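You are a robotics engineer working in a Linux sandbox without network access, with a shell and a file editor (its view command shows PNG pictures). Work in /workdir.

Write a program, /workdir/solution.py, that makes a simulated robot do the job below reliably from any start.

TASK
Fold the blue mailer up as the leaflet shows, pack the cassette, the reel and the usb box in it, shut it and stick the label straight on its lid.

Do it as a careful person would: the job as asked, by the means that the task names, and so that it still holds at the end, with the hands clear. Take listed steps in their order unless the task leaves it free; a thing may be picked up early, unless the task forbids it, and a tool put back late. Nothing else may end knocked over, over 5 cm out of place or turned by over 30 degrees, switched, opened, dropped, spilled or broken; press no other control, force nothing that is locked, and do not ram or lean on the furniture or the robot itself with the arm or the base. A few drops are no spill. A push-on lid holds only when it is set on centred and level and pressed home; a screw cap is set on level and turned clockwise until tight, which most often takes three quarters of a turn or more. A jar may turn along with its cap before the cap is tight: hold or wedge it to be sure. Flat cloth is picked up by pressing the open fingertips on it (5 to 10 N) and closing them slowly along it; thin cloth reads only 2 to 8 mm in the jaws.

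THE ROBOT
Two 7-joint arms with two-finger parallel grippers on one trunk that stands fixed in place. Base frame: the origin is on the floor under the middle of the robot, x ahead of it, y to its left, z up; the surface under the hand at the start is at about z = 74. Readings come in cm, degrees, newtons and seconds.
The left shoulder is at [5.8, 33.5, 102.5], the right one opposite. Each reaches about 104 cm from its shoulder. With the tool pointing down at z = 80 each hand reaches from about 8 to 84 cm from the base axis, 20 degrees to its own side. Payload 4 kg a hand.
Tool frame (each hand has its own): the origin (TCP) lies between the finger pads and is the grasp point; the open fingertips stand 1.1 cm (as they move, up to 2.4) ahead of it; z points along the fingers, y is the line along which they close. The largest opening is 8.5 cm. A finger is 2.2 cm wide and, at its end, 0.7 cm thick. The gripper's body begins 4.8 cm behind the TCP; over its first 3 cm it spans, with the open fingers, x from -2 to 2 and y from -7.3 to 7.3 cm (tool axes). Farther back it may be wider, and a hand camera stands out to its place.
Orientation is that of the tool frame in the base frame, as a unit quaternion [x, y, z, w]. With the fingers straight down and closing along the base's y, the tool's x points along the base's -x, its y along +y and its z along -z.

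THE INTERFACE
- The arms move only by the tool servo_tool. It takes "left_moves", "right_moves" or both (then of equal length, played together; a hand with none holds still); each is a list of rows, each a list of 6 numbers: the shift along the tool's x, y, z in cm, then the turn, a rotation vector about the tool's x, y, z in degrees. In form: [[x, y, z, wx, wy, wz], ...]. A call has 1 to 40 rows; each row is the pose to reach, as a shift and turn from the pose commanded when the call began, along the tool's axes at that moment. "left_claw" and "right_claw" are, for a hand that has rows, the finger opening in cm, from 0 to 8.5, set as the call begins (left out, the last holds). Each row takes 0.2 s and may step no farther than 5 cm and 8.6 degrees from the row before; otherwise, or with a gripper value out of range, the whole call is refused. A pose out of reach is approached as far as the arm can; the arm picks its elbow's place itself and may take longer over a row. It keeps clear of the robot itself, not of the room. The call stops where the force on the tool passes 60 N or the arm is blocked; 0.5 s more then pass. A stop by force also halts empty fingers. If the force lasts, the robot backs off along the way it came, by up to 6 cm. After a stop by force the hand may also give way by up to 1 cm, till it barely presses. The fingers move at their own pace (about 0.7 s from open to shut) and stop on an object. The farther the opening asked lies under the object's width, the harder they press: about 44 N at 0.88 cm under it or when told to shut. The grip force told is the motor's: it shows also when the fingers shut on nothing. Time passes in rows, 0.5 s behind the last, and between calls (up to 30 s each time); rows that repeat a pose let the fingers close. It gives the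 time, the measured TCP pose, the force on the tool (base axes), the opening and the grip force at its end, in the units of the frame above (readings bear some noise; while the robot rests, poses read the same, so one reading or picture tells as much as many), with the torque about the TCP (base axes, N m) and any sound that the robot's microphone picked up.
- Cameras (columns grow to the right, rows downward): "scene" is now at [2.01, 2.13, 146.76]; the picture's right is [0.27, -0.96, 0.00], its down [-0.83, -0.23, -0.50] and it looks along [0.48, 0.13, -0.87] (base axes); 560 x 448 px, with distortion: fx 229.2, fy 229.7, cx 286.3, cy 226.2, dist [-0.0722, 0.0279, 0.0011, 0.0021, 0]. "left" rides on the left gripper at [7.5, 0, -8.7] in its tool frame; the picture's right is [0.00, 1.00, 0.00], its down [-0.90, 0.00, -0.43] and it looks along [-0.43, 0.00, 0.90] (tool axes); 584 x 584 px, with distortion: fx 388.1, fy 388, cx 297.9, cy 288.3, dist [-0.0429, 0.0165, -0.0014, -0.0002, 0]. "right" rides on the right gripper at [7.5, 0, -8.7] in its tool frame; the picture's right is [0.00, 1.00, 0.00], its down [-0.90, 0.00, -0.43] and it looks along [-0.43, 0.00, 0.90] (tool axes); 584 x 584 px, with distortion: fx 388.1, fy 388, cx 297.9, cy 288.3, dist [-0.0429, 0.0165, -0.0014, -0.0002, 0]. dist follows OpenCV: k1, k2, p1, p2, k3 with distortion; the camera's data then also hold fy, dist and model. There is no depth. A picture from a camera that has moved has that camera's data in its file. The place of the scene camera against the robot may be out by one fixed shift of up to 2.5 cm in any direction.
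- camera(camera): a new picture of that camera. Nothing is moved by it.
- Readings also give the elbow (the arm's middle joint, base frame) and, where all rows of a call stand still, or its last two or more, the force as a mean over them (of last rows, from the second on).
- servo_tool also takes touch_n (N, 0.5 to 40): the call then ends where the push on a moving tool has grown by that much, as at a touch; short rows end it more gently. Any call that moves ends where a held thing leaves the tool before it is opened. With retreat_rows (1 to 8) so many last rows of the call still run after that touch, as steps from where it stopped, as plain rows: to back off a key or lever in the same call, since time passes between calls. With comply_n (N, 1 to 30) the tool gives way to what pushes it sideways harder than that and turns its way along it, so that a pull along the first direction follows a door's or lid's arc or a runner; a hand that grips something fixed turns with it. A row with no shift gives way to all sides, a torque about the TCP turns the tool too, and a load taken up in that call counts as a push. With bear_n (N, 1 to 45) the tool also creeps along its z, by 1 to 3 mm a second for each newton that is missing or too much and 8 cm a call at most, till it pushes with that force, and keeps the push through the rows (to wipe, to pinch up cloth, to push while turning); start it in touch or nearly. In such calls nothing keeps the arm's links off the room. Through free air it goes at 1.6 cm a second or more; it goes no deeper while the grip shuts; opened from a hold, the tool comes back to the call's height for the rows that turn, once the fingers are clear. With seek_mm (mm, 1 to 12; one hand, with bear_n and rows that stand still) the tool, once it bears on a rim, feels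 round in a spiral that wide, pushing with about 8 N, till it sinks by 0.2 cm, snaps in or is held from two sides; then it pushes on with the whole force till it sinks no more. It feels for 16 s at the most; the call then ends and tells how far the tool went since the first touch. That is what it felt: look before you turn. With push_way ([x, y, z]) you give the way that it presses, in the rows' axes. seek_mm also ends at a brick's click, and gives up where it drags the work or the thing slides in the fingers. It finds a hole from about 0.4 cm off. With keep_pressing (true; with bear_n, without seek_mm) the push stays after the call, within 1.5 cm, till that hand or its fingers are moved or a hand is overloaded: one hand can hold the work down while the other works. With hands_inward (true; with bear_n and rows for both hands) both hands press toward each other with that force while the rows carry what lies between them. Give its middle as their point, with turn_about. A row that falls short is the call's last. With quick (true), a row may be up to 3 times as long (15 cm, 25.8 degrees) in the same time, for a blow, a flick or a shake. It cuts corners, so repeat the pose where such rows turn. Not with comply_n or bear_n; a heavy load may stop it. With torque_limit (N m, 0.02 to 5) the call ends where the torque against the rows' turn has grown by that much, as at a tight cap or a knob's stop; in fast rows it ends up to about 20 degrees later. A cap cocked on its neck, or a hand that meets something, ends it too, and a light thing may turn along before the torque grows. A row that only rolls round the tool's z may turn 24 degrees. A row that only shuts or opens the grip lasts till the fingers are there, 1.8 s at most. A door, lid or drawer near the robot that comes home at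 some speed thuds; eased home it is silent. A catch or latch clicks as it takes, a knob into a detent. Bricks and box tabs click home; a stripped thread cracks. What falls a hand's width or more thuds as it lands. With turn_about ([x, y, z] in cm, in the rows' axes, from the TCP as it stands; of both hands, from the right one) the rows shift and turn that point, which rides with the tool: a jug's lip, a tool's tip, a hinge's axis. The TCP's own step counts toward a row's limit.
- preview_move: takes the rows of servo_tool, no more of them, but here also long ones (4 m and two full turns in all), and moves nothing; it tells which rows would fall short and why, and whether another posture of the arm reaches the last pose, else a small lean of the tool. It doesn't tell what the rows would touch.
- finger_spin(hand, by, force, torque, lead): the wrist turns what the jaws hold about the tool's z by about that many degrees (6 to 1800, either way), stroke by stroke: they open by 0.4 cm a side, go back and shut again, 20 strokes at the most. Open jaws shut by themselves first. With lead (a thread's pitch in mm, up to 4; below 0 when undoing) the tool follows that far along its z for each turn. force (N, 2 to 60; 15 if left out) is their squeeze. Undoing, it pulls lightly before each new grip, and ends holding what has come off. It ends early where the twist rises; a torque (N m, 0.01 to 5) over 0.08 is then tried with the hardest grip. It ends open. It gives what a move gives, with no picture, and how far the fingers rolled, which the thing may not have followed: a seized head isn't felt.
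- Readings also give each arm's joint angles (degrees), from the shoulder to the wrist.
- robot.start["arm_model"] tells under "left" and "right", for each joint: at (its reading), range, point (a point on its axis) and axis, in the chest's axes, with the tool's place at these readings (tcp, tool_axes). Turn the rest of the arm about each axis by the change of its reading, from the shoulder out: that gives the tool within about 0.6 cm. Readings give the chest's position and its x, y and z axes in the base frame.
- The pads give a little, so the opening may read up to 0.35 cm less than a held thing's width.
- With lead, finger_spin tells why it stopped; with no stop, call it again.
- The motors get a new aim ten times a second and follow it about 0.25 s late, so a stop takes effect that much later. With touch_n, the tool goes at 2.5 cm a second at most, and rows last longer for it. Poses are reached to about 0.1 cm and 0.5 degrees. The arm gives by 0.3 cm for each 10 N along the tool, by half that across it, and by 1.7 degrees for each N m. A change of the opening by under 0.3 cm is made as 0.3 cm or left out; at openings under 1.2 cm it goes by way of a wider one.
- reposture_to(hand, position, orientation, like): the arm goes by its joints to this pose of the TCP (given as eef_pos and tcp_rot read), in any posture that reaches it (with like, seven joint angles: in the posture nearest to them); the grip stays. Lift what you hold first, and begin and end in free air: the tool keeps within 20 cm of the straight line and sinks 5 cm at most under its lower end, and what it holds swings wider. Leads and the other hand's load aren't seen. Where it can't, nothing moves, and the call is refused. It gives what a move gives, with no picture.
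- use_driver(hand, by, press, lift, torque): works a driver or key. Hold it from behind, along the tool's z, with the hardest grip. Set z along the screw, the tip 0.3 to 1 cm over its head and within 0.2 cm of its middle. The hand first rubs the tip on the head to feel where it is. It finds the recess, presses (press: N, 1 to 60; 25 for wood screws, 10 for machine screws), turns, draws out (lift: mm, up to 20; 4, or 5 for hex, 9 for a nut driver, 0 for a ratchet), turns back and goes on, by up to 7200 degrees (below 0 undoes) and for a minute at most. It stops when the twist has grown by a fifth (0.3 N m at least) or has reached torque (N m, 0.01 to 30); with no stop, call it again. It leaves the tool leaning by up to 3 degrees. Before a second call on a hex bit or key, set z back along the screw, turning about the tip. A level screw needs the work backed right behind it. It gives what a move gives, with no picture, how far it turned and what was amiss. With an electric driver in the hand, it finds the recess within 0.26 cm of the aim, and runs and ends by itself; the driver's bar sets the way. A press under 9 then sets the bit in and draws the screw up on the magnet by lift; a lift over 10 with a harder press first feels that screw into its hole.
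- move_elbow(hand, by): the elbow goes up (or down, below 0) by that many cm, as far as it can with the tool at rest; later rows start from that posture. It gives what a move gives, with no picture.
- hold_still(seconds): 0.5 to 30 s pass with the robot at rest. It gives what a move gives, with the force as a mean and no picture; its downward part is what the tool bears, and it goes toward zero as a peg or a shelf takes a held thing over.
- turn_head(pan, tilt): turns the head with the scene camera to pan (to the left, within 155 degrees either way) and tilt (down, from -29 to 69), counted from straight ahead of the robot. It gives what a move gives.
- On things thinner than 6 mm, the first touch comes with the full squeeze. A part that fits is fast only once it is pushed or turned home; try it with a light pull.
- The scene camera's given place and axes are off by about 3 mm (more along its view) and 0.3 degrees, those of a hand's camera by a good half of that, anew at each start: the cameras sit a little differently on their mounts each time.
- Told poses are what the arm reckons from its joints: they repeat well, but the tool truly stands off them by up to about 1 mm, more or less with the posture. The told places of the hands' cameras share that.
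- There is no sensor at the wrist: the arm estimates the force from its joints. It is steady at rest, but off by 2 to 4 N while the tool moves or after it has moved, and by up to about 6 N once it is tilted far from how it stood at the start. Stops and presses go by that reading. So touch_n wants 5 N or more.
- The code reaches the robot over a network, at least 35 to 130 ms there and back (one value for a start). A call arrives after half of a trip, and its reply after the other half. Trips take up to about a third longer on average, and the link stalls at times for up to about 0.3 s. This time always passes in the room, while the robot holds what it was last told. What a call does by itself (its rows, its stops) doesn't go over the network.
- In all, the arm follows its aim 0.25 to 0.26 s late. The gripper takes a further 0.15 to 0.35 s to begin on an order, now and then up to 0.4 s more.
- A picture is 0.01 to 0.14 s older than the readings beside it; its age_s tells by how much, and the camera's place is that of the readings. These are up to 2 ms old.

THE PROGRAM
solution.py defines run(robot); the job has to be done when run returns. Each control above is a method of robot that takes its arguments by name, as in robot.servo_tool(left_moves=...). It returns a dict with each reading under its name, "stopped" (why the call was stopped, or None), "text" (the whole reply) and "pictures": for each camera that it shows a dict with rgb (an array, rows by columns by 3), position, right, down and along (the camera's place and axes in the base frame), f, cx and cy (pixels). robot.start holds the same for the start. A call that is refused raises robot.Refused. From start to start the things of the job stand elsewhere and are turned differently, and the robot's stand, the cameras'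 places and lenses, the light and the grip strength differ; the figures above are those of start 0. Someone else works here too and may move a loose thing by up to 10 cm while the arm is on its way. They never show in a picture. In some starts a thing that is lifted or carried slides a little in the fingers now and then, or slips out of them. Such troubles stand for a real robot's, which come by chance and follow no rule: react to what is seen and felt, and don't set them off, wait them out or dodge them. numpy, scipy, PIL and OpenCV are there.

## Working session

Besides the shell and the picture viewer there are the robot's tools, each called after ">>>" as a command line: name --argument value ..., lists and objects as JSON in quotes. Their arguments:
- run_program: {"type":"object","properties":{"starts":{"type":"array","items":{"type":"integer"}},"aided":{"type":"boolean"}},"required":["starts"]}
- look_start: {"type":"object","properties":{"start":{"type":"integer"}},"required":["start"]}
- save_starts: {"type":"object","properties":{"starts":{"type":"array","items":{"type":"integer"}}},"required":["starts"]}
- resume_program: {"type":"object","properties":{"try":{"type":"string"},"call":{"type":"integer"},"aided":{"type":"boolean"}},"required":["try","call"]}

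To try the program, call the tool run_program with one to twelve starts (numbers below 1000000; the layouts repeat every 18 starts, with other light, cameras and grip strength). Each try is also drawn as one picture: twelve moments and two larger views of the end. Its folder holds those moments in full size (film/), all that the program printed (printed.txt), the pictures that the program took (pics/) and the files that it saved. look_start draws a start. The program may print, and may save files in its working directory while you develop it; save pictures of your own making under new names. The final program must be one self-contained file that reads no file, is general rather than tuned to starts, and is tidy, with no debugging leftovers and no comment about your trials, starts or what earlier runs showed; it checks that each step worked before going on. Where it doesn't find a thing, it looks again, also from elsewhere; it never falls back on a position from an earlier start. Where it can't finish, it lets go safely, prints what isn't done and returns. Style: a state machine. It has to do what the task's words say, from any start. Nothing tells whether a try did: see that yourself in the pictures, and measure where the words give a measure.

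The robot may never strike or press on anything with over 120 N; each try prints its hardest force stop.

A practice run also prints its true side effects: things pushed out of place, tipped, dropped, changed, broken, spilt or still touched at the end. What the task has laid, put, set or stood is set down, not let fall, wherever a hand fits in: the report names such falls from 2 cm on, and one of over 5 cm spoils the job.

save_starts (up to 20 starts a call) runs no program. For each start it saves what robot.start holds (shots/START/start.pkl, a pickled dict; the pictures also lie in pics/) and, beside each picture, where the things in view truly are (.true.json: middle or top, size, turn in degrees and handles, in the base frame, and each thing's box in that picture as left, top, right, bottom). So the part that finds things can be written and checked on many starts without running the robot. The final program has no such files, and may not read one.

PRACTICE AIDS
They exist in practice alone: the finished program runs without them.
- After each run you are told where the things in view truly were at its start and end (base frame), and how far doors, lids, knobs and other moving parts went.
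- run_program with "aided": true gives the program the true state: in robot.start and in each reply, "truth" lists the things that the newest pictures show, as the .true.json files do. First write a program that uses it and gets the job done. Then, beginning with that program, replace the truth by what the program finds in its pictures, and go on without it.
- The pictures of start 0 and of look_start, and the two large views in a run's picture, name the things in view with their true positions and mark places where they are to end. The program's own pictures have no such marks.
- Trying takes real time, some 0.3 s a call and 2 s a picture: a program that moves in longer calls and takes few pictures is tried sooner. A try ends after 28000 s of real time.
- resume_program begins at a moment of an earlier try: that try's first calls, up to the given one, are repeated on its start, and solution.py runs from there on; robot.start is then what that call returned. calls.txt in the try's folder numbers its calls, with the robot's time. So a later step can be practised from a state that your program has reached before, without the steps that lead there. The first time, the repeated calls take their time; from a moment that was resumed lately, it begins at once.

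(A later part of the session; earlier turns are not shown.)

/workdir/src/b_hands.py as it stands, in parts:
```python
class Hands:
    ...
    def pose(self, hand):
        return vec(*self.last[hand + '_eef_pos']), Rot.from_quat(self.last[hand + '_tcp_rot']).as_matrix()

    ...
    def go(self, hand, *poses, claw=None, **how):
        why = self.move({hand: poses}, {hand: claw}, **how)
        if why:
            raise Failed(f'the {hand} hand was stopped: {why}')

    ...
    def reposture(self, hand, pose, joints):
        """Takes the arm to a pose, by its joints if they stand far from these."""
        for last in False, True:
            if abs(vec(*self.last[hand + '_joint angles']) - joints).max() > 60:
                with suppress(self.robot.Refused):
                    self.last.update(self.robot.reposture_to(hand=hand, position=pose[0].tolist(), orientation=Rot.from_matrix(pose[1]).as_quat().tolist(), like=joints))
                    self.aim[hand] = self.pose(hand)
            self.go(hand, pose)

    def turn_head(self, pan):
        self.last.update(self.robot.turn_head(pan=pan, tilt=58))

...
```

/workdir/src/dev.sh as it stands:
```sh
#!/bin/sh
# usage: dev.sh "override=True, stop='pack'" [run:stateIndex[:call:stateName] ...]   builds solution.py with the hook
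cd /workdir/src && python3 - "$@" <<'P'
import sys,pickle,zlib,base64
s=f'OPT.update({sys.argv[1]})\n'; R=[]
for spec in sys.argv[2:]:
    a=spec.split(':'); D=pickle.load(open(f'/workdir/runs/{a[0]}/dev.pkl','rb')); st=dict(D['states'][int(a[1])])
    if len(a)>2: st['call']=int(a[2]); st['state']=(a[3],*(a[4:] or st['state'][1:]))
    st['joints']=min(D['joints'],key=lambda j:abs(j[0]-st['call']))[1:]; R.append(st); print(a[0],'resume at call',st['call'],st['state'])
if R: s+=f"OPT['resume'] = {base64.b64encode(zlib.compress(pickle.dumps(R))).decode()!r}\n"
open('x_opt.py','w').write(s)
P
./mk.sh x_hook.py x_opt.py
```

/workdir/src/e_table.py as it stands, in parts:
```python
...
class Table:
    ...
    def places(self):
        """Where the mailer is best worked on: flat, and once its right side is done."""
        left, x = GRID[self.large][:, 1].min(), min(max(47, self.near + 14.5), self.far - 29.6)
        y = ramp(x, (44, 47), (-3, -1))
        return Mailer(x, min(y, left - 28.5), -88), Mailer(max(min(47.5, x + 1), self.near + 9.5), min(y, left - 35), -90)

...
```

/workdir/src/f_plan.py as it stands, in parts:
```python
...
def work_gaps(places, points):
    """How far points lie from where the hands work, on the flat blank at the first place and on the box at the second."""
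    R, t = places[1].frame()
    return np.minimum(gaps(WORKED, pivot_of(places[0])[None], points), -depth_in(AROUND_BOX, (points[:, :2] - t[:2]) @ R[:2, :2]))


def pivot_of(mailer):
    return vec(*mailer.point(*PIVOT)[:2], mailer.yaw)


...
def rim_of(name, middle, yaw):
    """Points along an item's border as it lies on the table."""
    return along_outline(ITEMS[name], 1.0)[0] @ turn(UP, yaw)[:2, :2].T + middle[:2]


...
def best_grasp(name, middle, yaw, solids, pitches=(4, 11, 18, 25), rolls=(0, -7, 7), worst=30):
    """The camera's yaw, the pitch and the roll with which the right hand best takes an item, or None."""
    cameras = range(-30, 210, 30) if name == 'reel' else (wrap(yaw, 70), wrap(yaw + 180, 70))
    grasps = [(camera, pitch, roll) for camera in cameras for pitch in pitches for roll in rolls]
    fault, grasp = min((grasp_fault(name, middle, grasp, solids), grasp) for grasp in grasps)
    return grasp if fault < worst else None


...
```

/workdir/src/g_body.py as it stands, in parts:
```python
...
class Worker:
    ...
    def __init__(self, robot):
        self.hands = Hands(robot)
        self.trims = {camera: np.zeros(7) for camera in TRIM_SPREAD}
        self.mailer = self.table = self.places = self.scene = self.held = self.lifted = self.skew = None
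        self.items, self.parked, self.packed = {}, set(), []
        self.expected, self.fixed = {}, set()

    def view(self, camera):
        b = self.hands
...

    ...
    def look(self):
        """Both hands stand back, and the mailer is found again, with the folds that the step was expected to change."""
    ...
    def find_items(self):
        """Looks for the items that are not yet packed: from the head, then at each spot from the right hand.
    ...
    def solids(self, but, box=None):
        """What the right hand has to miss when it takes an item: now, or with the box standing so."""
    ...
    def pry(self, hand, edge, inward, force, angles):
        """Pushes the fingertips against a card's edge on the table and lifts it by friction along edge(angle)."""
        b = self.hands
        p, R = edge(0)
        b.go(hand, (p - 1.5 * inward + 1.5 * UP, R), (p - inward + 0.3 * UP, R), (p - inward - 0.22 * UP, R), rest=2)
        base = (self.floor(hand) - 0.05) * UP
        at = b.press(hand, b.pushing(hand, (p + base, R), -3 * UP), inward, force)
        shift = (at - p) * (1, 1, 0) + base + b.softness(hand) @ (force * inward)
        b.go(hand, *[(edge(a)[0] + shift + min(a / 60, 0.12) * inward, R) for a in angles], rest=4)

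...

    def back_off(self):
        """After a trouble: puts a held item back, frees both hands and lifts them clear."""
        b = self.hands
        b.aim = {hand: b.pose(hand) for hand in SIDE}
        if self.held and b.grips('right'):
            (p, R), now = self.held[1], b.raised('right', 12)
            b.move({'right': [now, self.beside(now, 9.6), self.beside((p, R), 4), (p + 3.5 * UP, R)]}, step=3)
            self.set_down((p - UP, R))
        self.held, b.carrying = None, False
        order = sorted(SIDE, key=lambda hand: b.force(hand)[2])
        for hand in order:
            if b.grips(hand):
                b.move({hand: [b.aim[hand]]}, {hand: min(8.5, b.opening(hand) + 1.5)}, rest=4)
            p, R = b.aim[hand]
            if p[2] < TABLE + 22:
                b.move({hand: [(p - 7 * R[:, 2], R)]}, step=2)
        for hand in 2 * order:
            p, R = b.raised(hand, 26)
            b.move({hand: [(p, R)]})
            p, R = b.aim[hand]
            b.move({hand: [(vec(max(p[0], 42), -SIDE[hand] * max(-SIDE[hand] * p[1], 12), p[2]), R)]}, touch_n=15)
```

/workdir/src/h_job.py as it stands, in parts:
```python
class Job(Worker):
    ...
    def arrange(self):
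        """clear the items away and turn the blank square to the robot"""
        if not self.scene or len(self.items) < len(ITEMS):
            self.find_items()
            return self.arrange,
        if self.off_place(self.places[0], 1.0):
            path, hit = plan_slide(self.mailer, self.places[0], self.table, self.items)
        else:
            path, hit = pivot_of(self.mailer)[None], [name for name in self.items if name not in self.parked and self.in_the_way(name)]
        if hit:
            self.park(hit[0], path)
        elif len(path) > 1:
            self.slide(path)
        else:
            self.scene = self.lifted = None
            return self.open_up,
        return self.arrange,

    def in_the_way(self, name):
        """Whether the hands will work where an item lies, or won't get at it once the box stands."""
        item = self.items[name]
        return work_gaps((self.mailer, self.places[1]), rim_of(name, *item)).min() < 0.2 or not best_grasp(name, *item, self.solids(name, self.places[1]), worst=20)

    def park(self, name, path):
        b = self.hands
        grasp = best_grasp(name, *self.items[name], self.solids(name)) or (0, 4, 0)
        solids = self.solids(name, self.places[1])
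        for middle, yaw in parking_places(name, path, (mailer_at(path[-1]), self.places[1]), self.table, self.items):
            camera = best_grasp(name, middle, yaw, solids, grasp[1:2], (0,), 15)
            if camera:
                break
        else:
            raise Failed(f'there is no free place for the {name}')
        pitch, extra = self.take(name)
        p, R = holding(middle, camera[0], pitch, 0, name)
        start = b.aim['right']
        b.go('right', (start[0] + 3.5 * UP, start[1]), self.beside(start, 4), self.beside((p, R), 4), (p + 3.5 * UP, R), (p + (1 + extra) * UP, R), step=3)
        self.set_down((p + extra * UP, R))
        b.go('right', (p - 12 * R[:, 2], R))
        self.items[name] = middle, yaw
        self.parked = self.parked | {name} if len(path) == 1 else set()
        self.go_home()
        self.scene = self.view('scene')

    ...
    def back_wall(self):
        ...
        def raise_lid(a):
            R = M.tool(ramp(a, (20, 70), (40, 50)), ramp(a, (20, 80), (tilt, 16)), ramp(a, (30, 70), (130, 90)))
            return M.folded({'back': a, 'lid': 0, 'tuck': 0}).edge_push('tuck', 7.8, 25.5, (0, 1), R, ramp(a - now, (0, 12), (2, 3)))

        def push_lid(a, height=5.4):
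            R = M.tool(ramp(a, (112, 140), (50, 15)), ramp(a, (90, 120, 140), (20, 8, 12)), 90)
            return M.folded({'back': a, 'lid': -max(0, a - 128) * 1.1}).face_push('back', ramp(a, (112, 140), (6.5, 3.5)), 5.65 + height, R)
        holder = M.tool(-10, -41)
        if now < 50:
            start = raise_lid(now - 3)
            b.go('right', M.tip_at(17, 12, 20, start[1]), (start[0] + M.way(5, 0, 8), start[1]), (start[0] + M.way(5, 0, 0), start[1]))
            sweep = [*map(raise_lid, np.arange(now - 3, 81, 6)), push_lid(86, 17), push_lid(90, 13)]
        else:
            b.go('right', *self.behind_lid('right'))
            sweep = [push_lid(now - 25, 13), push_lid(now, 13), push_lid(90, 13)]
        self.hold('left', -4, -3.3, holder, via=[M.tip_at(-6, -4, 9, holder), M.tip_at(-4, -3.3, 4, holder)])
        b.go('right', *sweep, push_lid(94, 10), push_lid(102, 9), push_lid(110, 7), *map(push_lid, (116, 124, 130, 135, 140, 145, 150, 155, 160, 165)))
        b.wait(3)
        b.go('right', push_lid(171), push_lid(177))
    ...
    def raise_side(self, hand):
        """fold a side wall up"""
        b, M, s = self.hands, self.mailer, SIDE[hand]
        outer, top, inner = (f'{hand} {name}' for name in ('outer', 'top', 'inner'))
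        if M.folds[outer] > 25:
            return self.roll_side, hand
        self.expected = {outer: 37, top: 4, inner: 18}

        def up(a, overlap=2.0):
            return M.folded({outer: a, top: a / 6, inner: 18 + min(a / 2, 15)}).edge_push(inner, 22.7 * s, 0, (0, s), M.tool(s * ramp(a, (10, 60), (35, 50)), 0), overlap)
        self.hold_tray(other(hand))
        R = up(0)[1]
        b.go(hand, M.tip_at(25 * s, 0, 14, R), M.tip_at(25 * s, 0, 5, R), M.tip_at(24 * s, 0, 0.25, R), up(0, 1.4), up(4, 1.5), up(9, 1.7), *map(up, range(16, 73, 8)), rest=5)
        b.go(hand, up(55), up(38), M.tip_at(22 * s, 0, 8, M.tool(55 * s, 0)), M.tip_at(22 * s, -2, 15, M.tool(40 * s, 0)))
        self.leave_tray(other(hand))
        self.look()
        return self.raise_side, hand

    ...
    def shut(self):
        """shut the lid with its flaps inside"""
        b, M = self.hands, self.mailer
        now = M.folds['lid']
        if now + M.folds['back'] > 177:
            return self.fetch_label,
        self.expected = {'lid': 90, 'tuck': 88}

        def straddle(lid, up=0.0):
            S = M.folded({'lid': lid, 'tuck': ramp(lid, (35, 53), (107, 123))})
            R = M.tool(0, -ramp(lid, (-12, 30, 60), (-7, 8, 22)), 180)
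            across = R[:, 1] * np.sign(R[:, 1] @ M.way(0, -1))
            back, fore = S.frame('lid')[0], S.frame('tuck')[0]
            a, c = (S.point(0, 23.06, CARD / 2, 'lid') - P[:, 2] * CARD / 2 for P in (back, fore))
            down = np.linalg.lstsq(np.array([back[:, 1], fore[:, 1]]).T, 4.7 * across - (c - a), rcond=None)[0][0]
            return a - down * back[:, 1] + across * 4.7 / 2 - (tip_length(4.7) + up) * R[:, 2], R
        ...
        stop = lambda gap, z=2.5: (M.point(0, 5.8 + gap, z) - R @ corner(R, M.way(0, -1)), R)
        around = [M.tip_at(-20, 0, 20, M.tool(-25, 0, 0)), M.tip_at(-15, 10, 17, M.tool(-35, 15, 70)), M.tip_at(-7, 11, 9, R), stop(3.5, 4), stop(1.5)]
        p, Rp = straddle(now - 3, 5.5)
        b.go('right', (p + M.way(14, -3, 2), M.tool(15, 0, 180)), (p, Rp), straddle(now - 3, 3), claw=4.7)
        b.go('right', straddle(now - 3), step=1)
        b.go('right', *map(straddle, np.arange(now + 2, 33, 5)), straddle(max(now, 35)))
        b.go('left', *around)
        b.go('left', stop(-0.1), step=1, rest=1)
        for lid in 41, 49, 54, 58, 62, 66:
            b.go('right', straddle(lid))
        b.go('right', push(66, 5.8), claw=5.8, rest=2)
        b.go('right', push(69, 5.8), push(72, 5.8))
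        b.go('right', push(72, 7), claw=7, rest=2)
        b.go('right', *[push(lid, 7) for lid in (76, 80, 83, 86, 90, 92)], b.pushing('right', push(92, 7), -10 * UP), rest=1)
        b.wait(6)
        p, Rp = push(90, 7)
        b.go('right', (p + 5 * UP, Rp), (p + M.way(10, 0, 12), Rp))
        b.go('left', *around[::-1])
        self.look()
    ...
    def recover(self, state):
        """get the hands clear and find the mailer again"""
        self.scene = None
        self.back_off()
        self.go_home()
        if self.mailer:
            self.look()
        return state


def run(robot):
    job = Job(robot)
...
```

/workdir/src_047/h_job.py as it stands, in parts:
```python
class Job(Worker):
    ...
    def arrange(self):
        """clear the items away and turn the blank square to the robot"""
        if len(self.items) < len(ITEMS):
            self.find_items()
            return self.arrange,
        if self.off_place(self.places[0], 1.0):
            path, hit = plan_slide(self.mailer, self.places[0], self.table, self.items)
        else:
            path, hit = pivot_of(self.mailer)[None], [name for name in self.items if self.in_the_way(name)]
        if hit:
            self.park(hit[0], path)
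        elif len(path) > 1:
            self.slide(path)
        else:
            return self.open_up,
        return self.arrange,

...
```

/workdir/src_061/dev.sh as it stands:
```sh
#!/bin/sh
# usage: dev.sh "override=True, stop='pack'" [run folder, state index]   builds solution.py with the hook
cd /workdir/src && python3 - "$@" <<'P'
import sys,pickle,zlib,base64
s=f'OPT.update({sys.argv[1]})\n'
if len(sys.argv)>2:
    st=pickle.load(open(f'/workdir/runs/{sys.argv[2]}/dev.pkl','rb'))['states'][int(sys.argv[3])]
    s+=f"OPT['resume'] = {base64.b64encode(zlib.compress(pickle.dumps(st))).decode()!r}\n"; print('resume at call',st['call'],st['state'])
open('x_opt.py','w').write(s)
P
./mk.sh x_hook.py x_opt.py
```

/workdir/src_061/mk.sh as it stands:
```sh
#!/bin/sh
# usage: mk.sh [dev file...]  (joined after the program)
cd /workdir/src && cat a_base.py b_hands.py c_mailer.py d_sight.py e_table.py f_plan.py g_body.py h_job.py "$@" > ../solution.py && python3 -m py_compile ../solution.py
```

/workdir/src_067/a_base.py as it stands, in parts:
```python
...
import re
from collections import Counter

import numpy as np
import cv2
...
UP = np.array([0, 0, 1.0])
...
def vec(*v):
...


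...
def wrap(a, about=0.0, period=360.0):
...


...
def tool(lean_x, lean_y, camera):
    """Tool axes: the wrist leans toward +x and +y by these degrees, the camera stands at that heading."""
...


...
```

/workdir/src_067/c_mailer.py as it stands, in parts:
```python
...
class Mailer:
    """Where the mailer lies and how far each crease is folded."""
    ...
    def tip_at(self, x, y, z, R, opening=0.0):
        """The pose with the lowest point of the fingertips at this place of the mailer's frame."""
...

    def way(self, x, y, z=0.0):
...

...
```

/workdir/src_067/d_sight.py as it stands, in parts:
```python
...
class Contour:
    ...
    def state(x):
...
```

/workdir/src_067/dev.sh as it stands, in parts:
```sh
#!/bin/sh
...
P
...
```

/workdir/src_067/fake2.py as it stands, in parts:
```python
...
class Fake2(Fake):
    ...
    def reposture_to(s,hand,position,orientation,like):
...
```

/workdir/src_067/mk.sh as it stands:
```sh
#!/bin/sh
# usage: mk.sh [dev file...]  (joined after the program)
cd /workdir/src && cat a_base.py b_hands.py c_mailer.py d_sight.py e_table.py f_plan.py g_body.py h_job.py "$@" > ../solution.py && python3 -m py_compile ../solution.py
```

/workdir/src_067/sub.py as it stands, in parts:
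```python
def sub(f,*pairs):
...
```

```bash
cd /workdir/src; python3 - <<'E'
from sub import sub
sub('b_hands.py',
(("        for last in False, True:\n            if abs(vec","    def turn_head"),
"""        if abs(vec(*self.last[hand + '_joint angles']) - joints).max() > 60:
            with suppress(self.robot.Refused):
                self.last.update(self.robot.reposture_to(hand=hand, position=pose[0].tolist(), orientation=Rot.from_matrix(pose[1]).as_quat().tolist(), like=joints))
                self.aim[hand] = self.pose(hand)
        self.go(hand, pose)

"""),("by its joints if they stand far from these.","by its joints if they stand far from these and there is such a way."))
sub('a_base.py',("from collections import Counter\n","from collections import Counter\nfrom contextlib import suppress\n"))
E
cp h_job.py /tmp/h_keep.py; python3 - <<'E'
from sub import sub
sub('h_job.py',("""        for lid in 41, 49, 54, 58, 62, 66:
            b.go('right', straddle(lid))
""","""        for lid in 37, 39, 41, 42.5, 44, 45.5, 47, 48.5, 50, 52, 54, 58, 62, 66:
            b.go('right', straddle(lid))
            if lid < 53: self.view('scene'); self.view('right')
"""))
E
./dev.sh "fails=0, override=False, states=2, watch=('lid','tuck','left wing','right wing','front','back')" 067_start78:48; cp /tmp/h_keep.py h_job.py
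```

```text
067_start78 resume at call 335 ('shut',)
```

>>> resume_program --try "067_start78" --call 335 --aided true

```text
start 78: the program ran to its end; ended at 808 s after 50 calls; force stops 0; side effects: none; picture: runs/068_start78/film.png
truly, at the start (base frame, cm): blue mailer middle [45.4, 0.3, 74.1], turned -85.0 degrees; cassette middle [76.5, -14.7, 74.8], turned -70.0 degrees; blue mailer inside top [45.8, 0.3, 74.3], turned -85.0 degrees; reel middle [45.3, -29.3, 74.8], turned -78.0 degrees; usb box middle [64.8, -19.9, 74.8], turned 152.0 degrees; label middle [50.0, 43.0, 81.5], turned -73.0 degrees; blue mailer left inner wall middle [43.5, 19.9, 74.1], turned to 0.0 degrees (shut 90.0, open 0.0); blue mailer left wall top middle [43.8, 16.4, 74.1], turned to 0.0 degrees (shut 90.0, open 0.0); blue mailer left back ear middle [53.0, 12.6, 74.1], turned to 0.0 degrees (shut 90.0, open 0.0); blue mailer left outer wall middle [44.2, 12.9, 74.1], turned to -0.0 degrees (shut 90.0, open 0.0); blue mailer left lid wing middle [61.9, 12.6, 74.1], turned to 0.0 degrees (shut 90.0, open 0.0); label feeder middle [53.6, 44.1, 77.7], turned -73.0 degrees; blue mailer left front ear middle [35.5, 10.9, 74.1], turned to -0.0 degrees (shut 90.0, open 0.0); blue mailer right inner wall middle [47.2, -19.3, 74.1], turned to 0.0 degrees (shut 90.0, open 0.0); blue mailer right wall top middle [46.9, -15.8, 74.1], turned to 0.0 degrees (shut 90.0, open 0.0); blue mailer back wall middle [54.2, 1.2, 74.1], turned to -0.0 degrees (shut 90.0, open 0.0)
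truly, at the end (base frame, cm): blue mailer middle [44.7, -1.4, 74.1], turned -96.0 degrees; label middle [50.0, 43.0, 81.5], turned -73.0 degrees; blue mailer right wall top middle [43.7, -10.4, 80.7], turned to 90.4 degrees (shut 90.0, open 0.0); blue mailer left wall top middle [45.7, 7.6, 80.6], turned to 90.6 degrees (shut 90.0, open 0.0); blue mailer right lid wing middle [44.0, -9.1, 78.1], turned to 101.8 degrees (shut 90.0, open 0.0); blue mailer left lid wing middle [45.6, 6.3, 78.1], turned to 101.9 degrees (shut 90.0, open 0.0); blue mailer left front ear middle [42.5, 7.9, 77.3], turned to 89.5 degrees (shut 90.0, open 0.0); blue mailer right outer wall middle [43.7, -10.7, 77.4], turned to 89.6 degrees (shut 90.0, open 0.0); blue mailer left outer wall middle [45.7, 7.9, 77.4], turned to 89.6 degrees (shut 90.0, open 0.0); blue mailer right inner wall middle [43.8, -10.0, 77.4], turned to 89.0 degrees (shut 90.0, open 0.0); blue mailer left inner wall middle [45.6, 7.2, 77.4], turned to 88.7 degrees (shut 90.0, open 0.0); blue mailer lid middle [44.7, -1.4, 80.4], turned to 91.3 degrees (shut 90.0, open 0.0); blue mailer front wall middle [39.0, -0.8, 77.4], turned to 89.3 degrees (shut 90.0, open 0.0); blue mailer tuck flap middle [39.3, -0.8, 77.3], turned to 88.3 degrees (shut 90.0, open 0.0); blue mailer back wall middle [50.2, -2.0, 77.4], turned to 91.1 degrees (shut 90.0, open 0.0); label feeder middle [53.6, 44.1, 77.7], turned -73.0 degrees
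truly, parts that move: blue mailer left inner wall turns from 90 (shut) to 0 (open) degrees: 0 at the start, 0 to 108.9 on the way, 88.7 at the end; blue mailer left wall top turns from 90 (shut) to 0 (open) degrees: 0 at the start, 0 to 98.7 on the way, 90.6 at the end; blue mailer left back ear turns from 90 (shut) to 0 (open) degrees: 0 at the start, -76.6 to 152.6 on the way, 89.5 at the end; blue mailer left outer wall turns from 90 (shut) to 0 (open) degrees: -0 at the start, -0 to 90.4 on the way, 89.6 at the end; blue mailer left lid wing turns from 90 (shut) to 0 (open) degrees: 0 at the start, 0 to 172 on the way, 101.9 at the end; blue mailer left front ear turns from 90 (shut) to 0 (open) degrees: -0 at the start, -77.5 to 158.3 on the way, 89.5 at the end; blue mailer right inner wall turns from 90 (shut) to 0 (open) degrees: 0 at the start, 0 to 99.3 on the way, 89 at the end; blue mailer right wall top turns from 90 (shut) to 0 (open) degrees: 0 at the start, 0 to 97.8 on the way, 90.4 at the end
```

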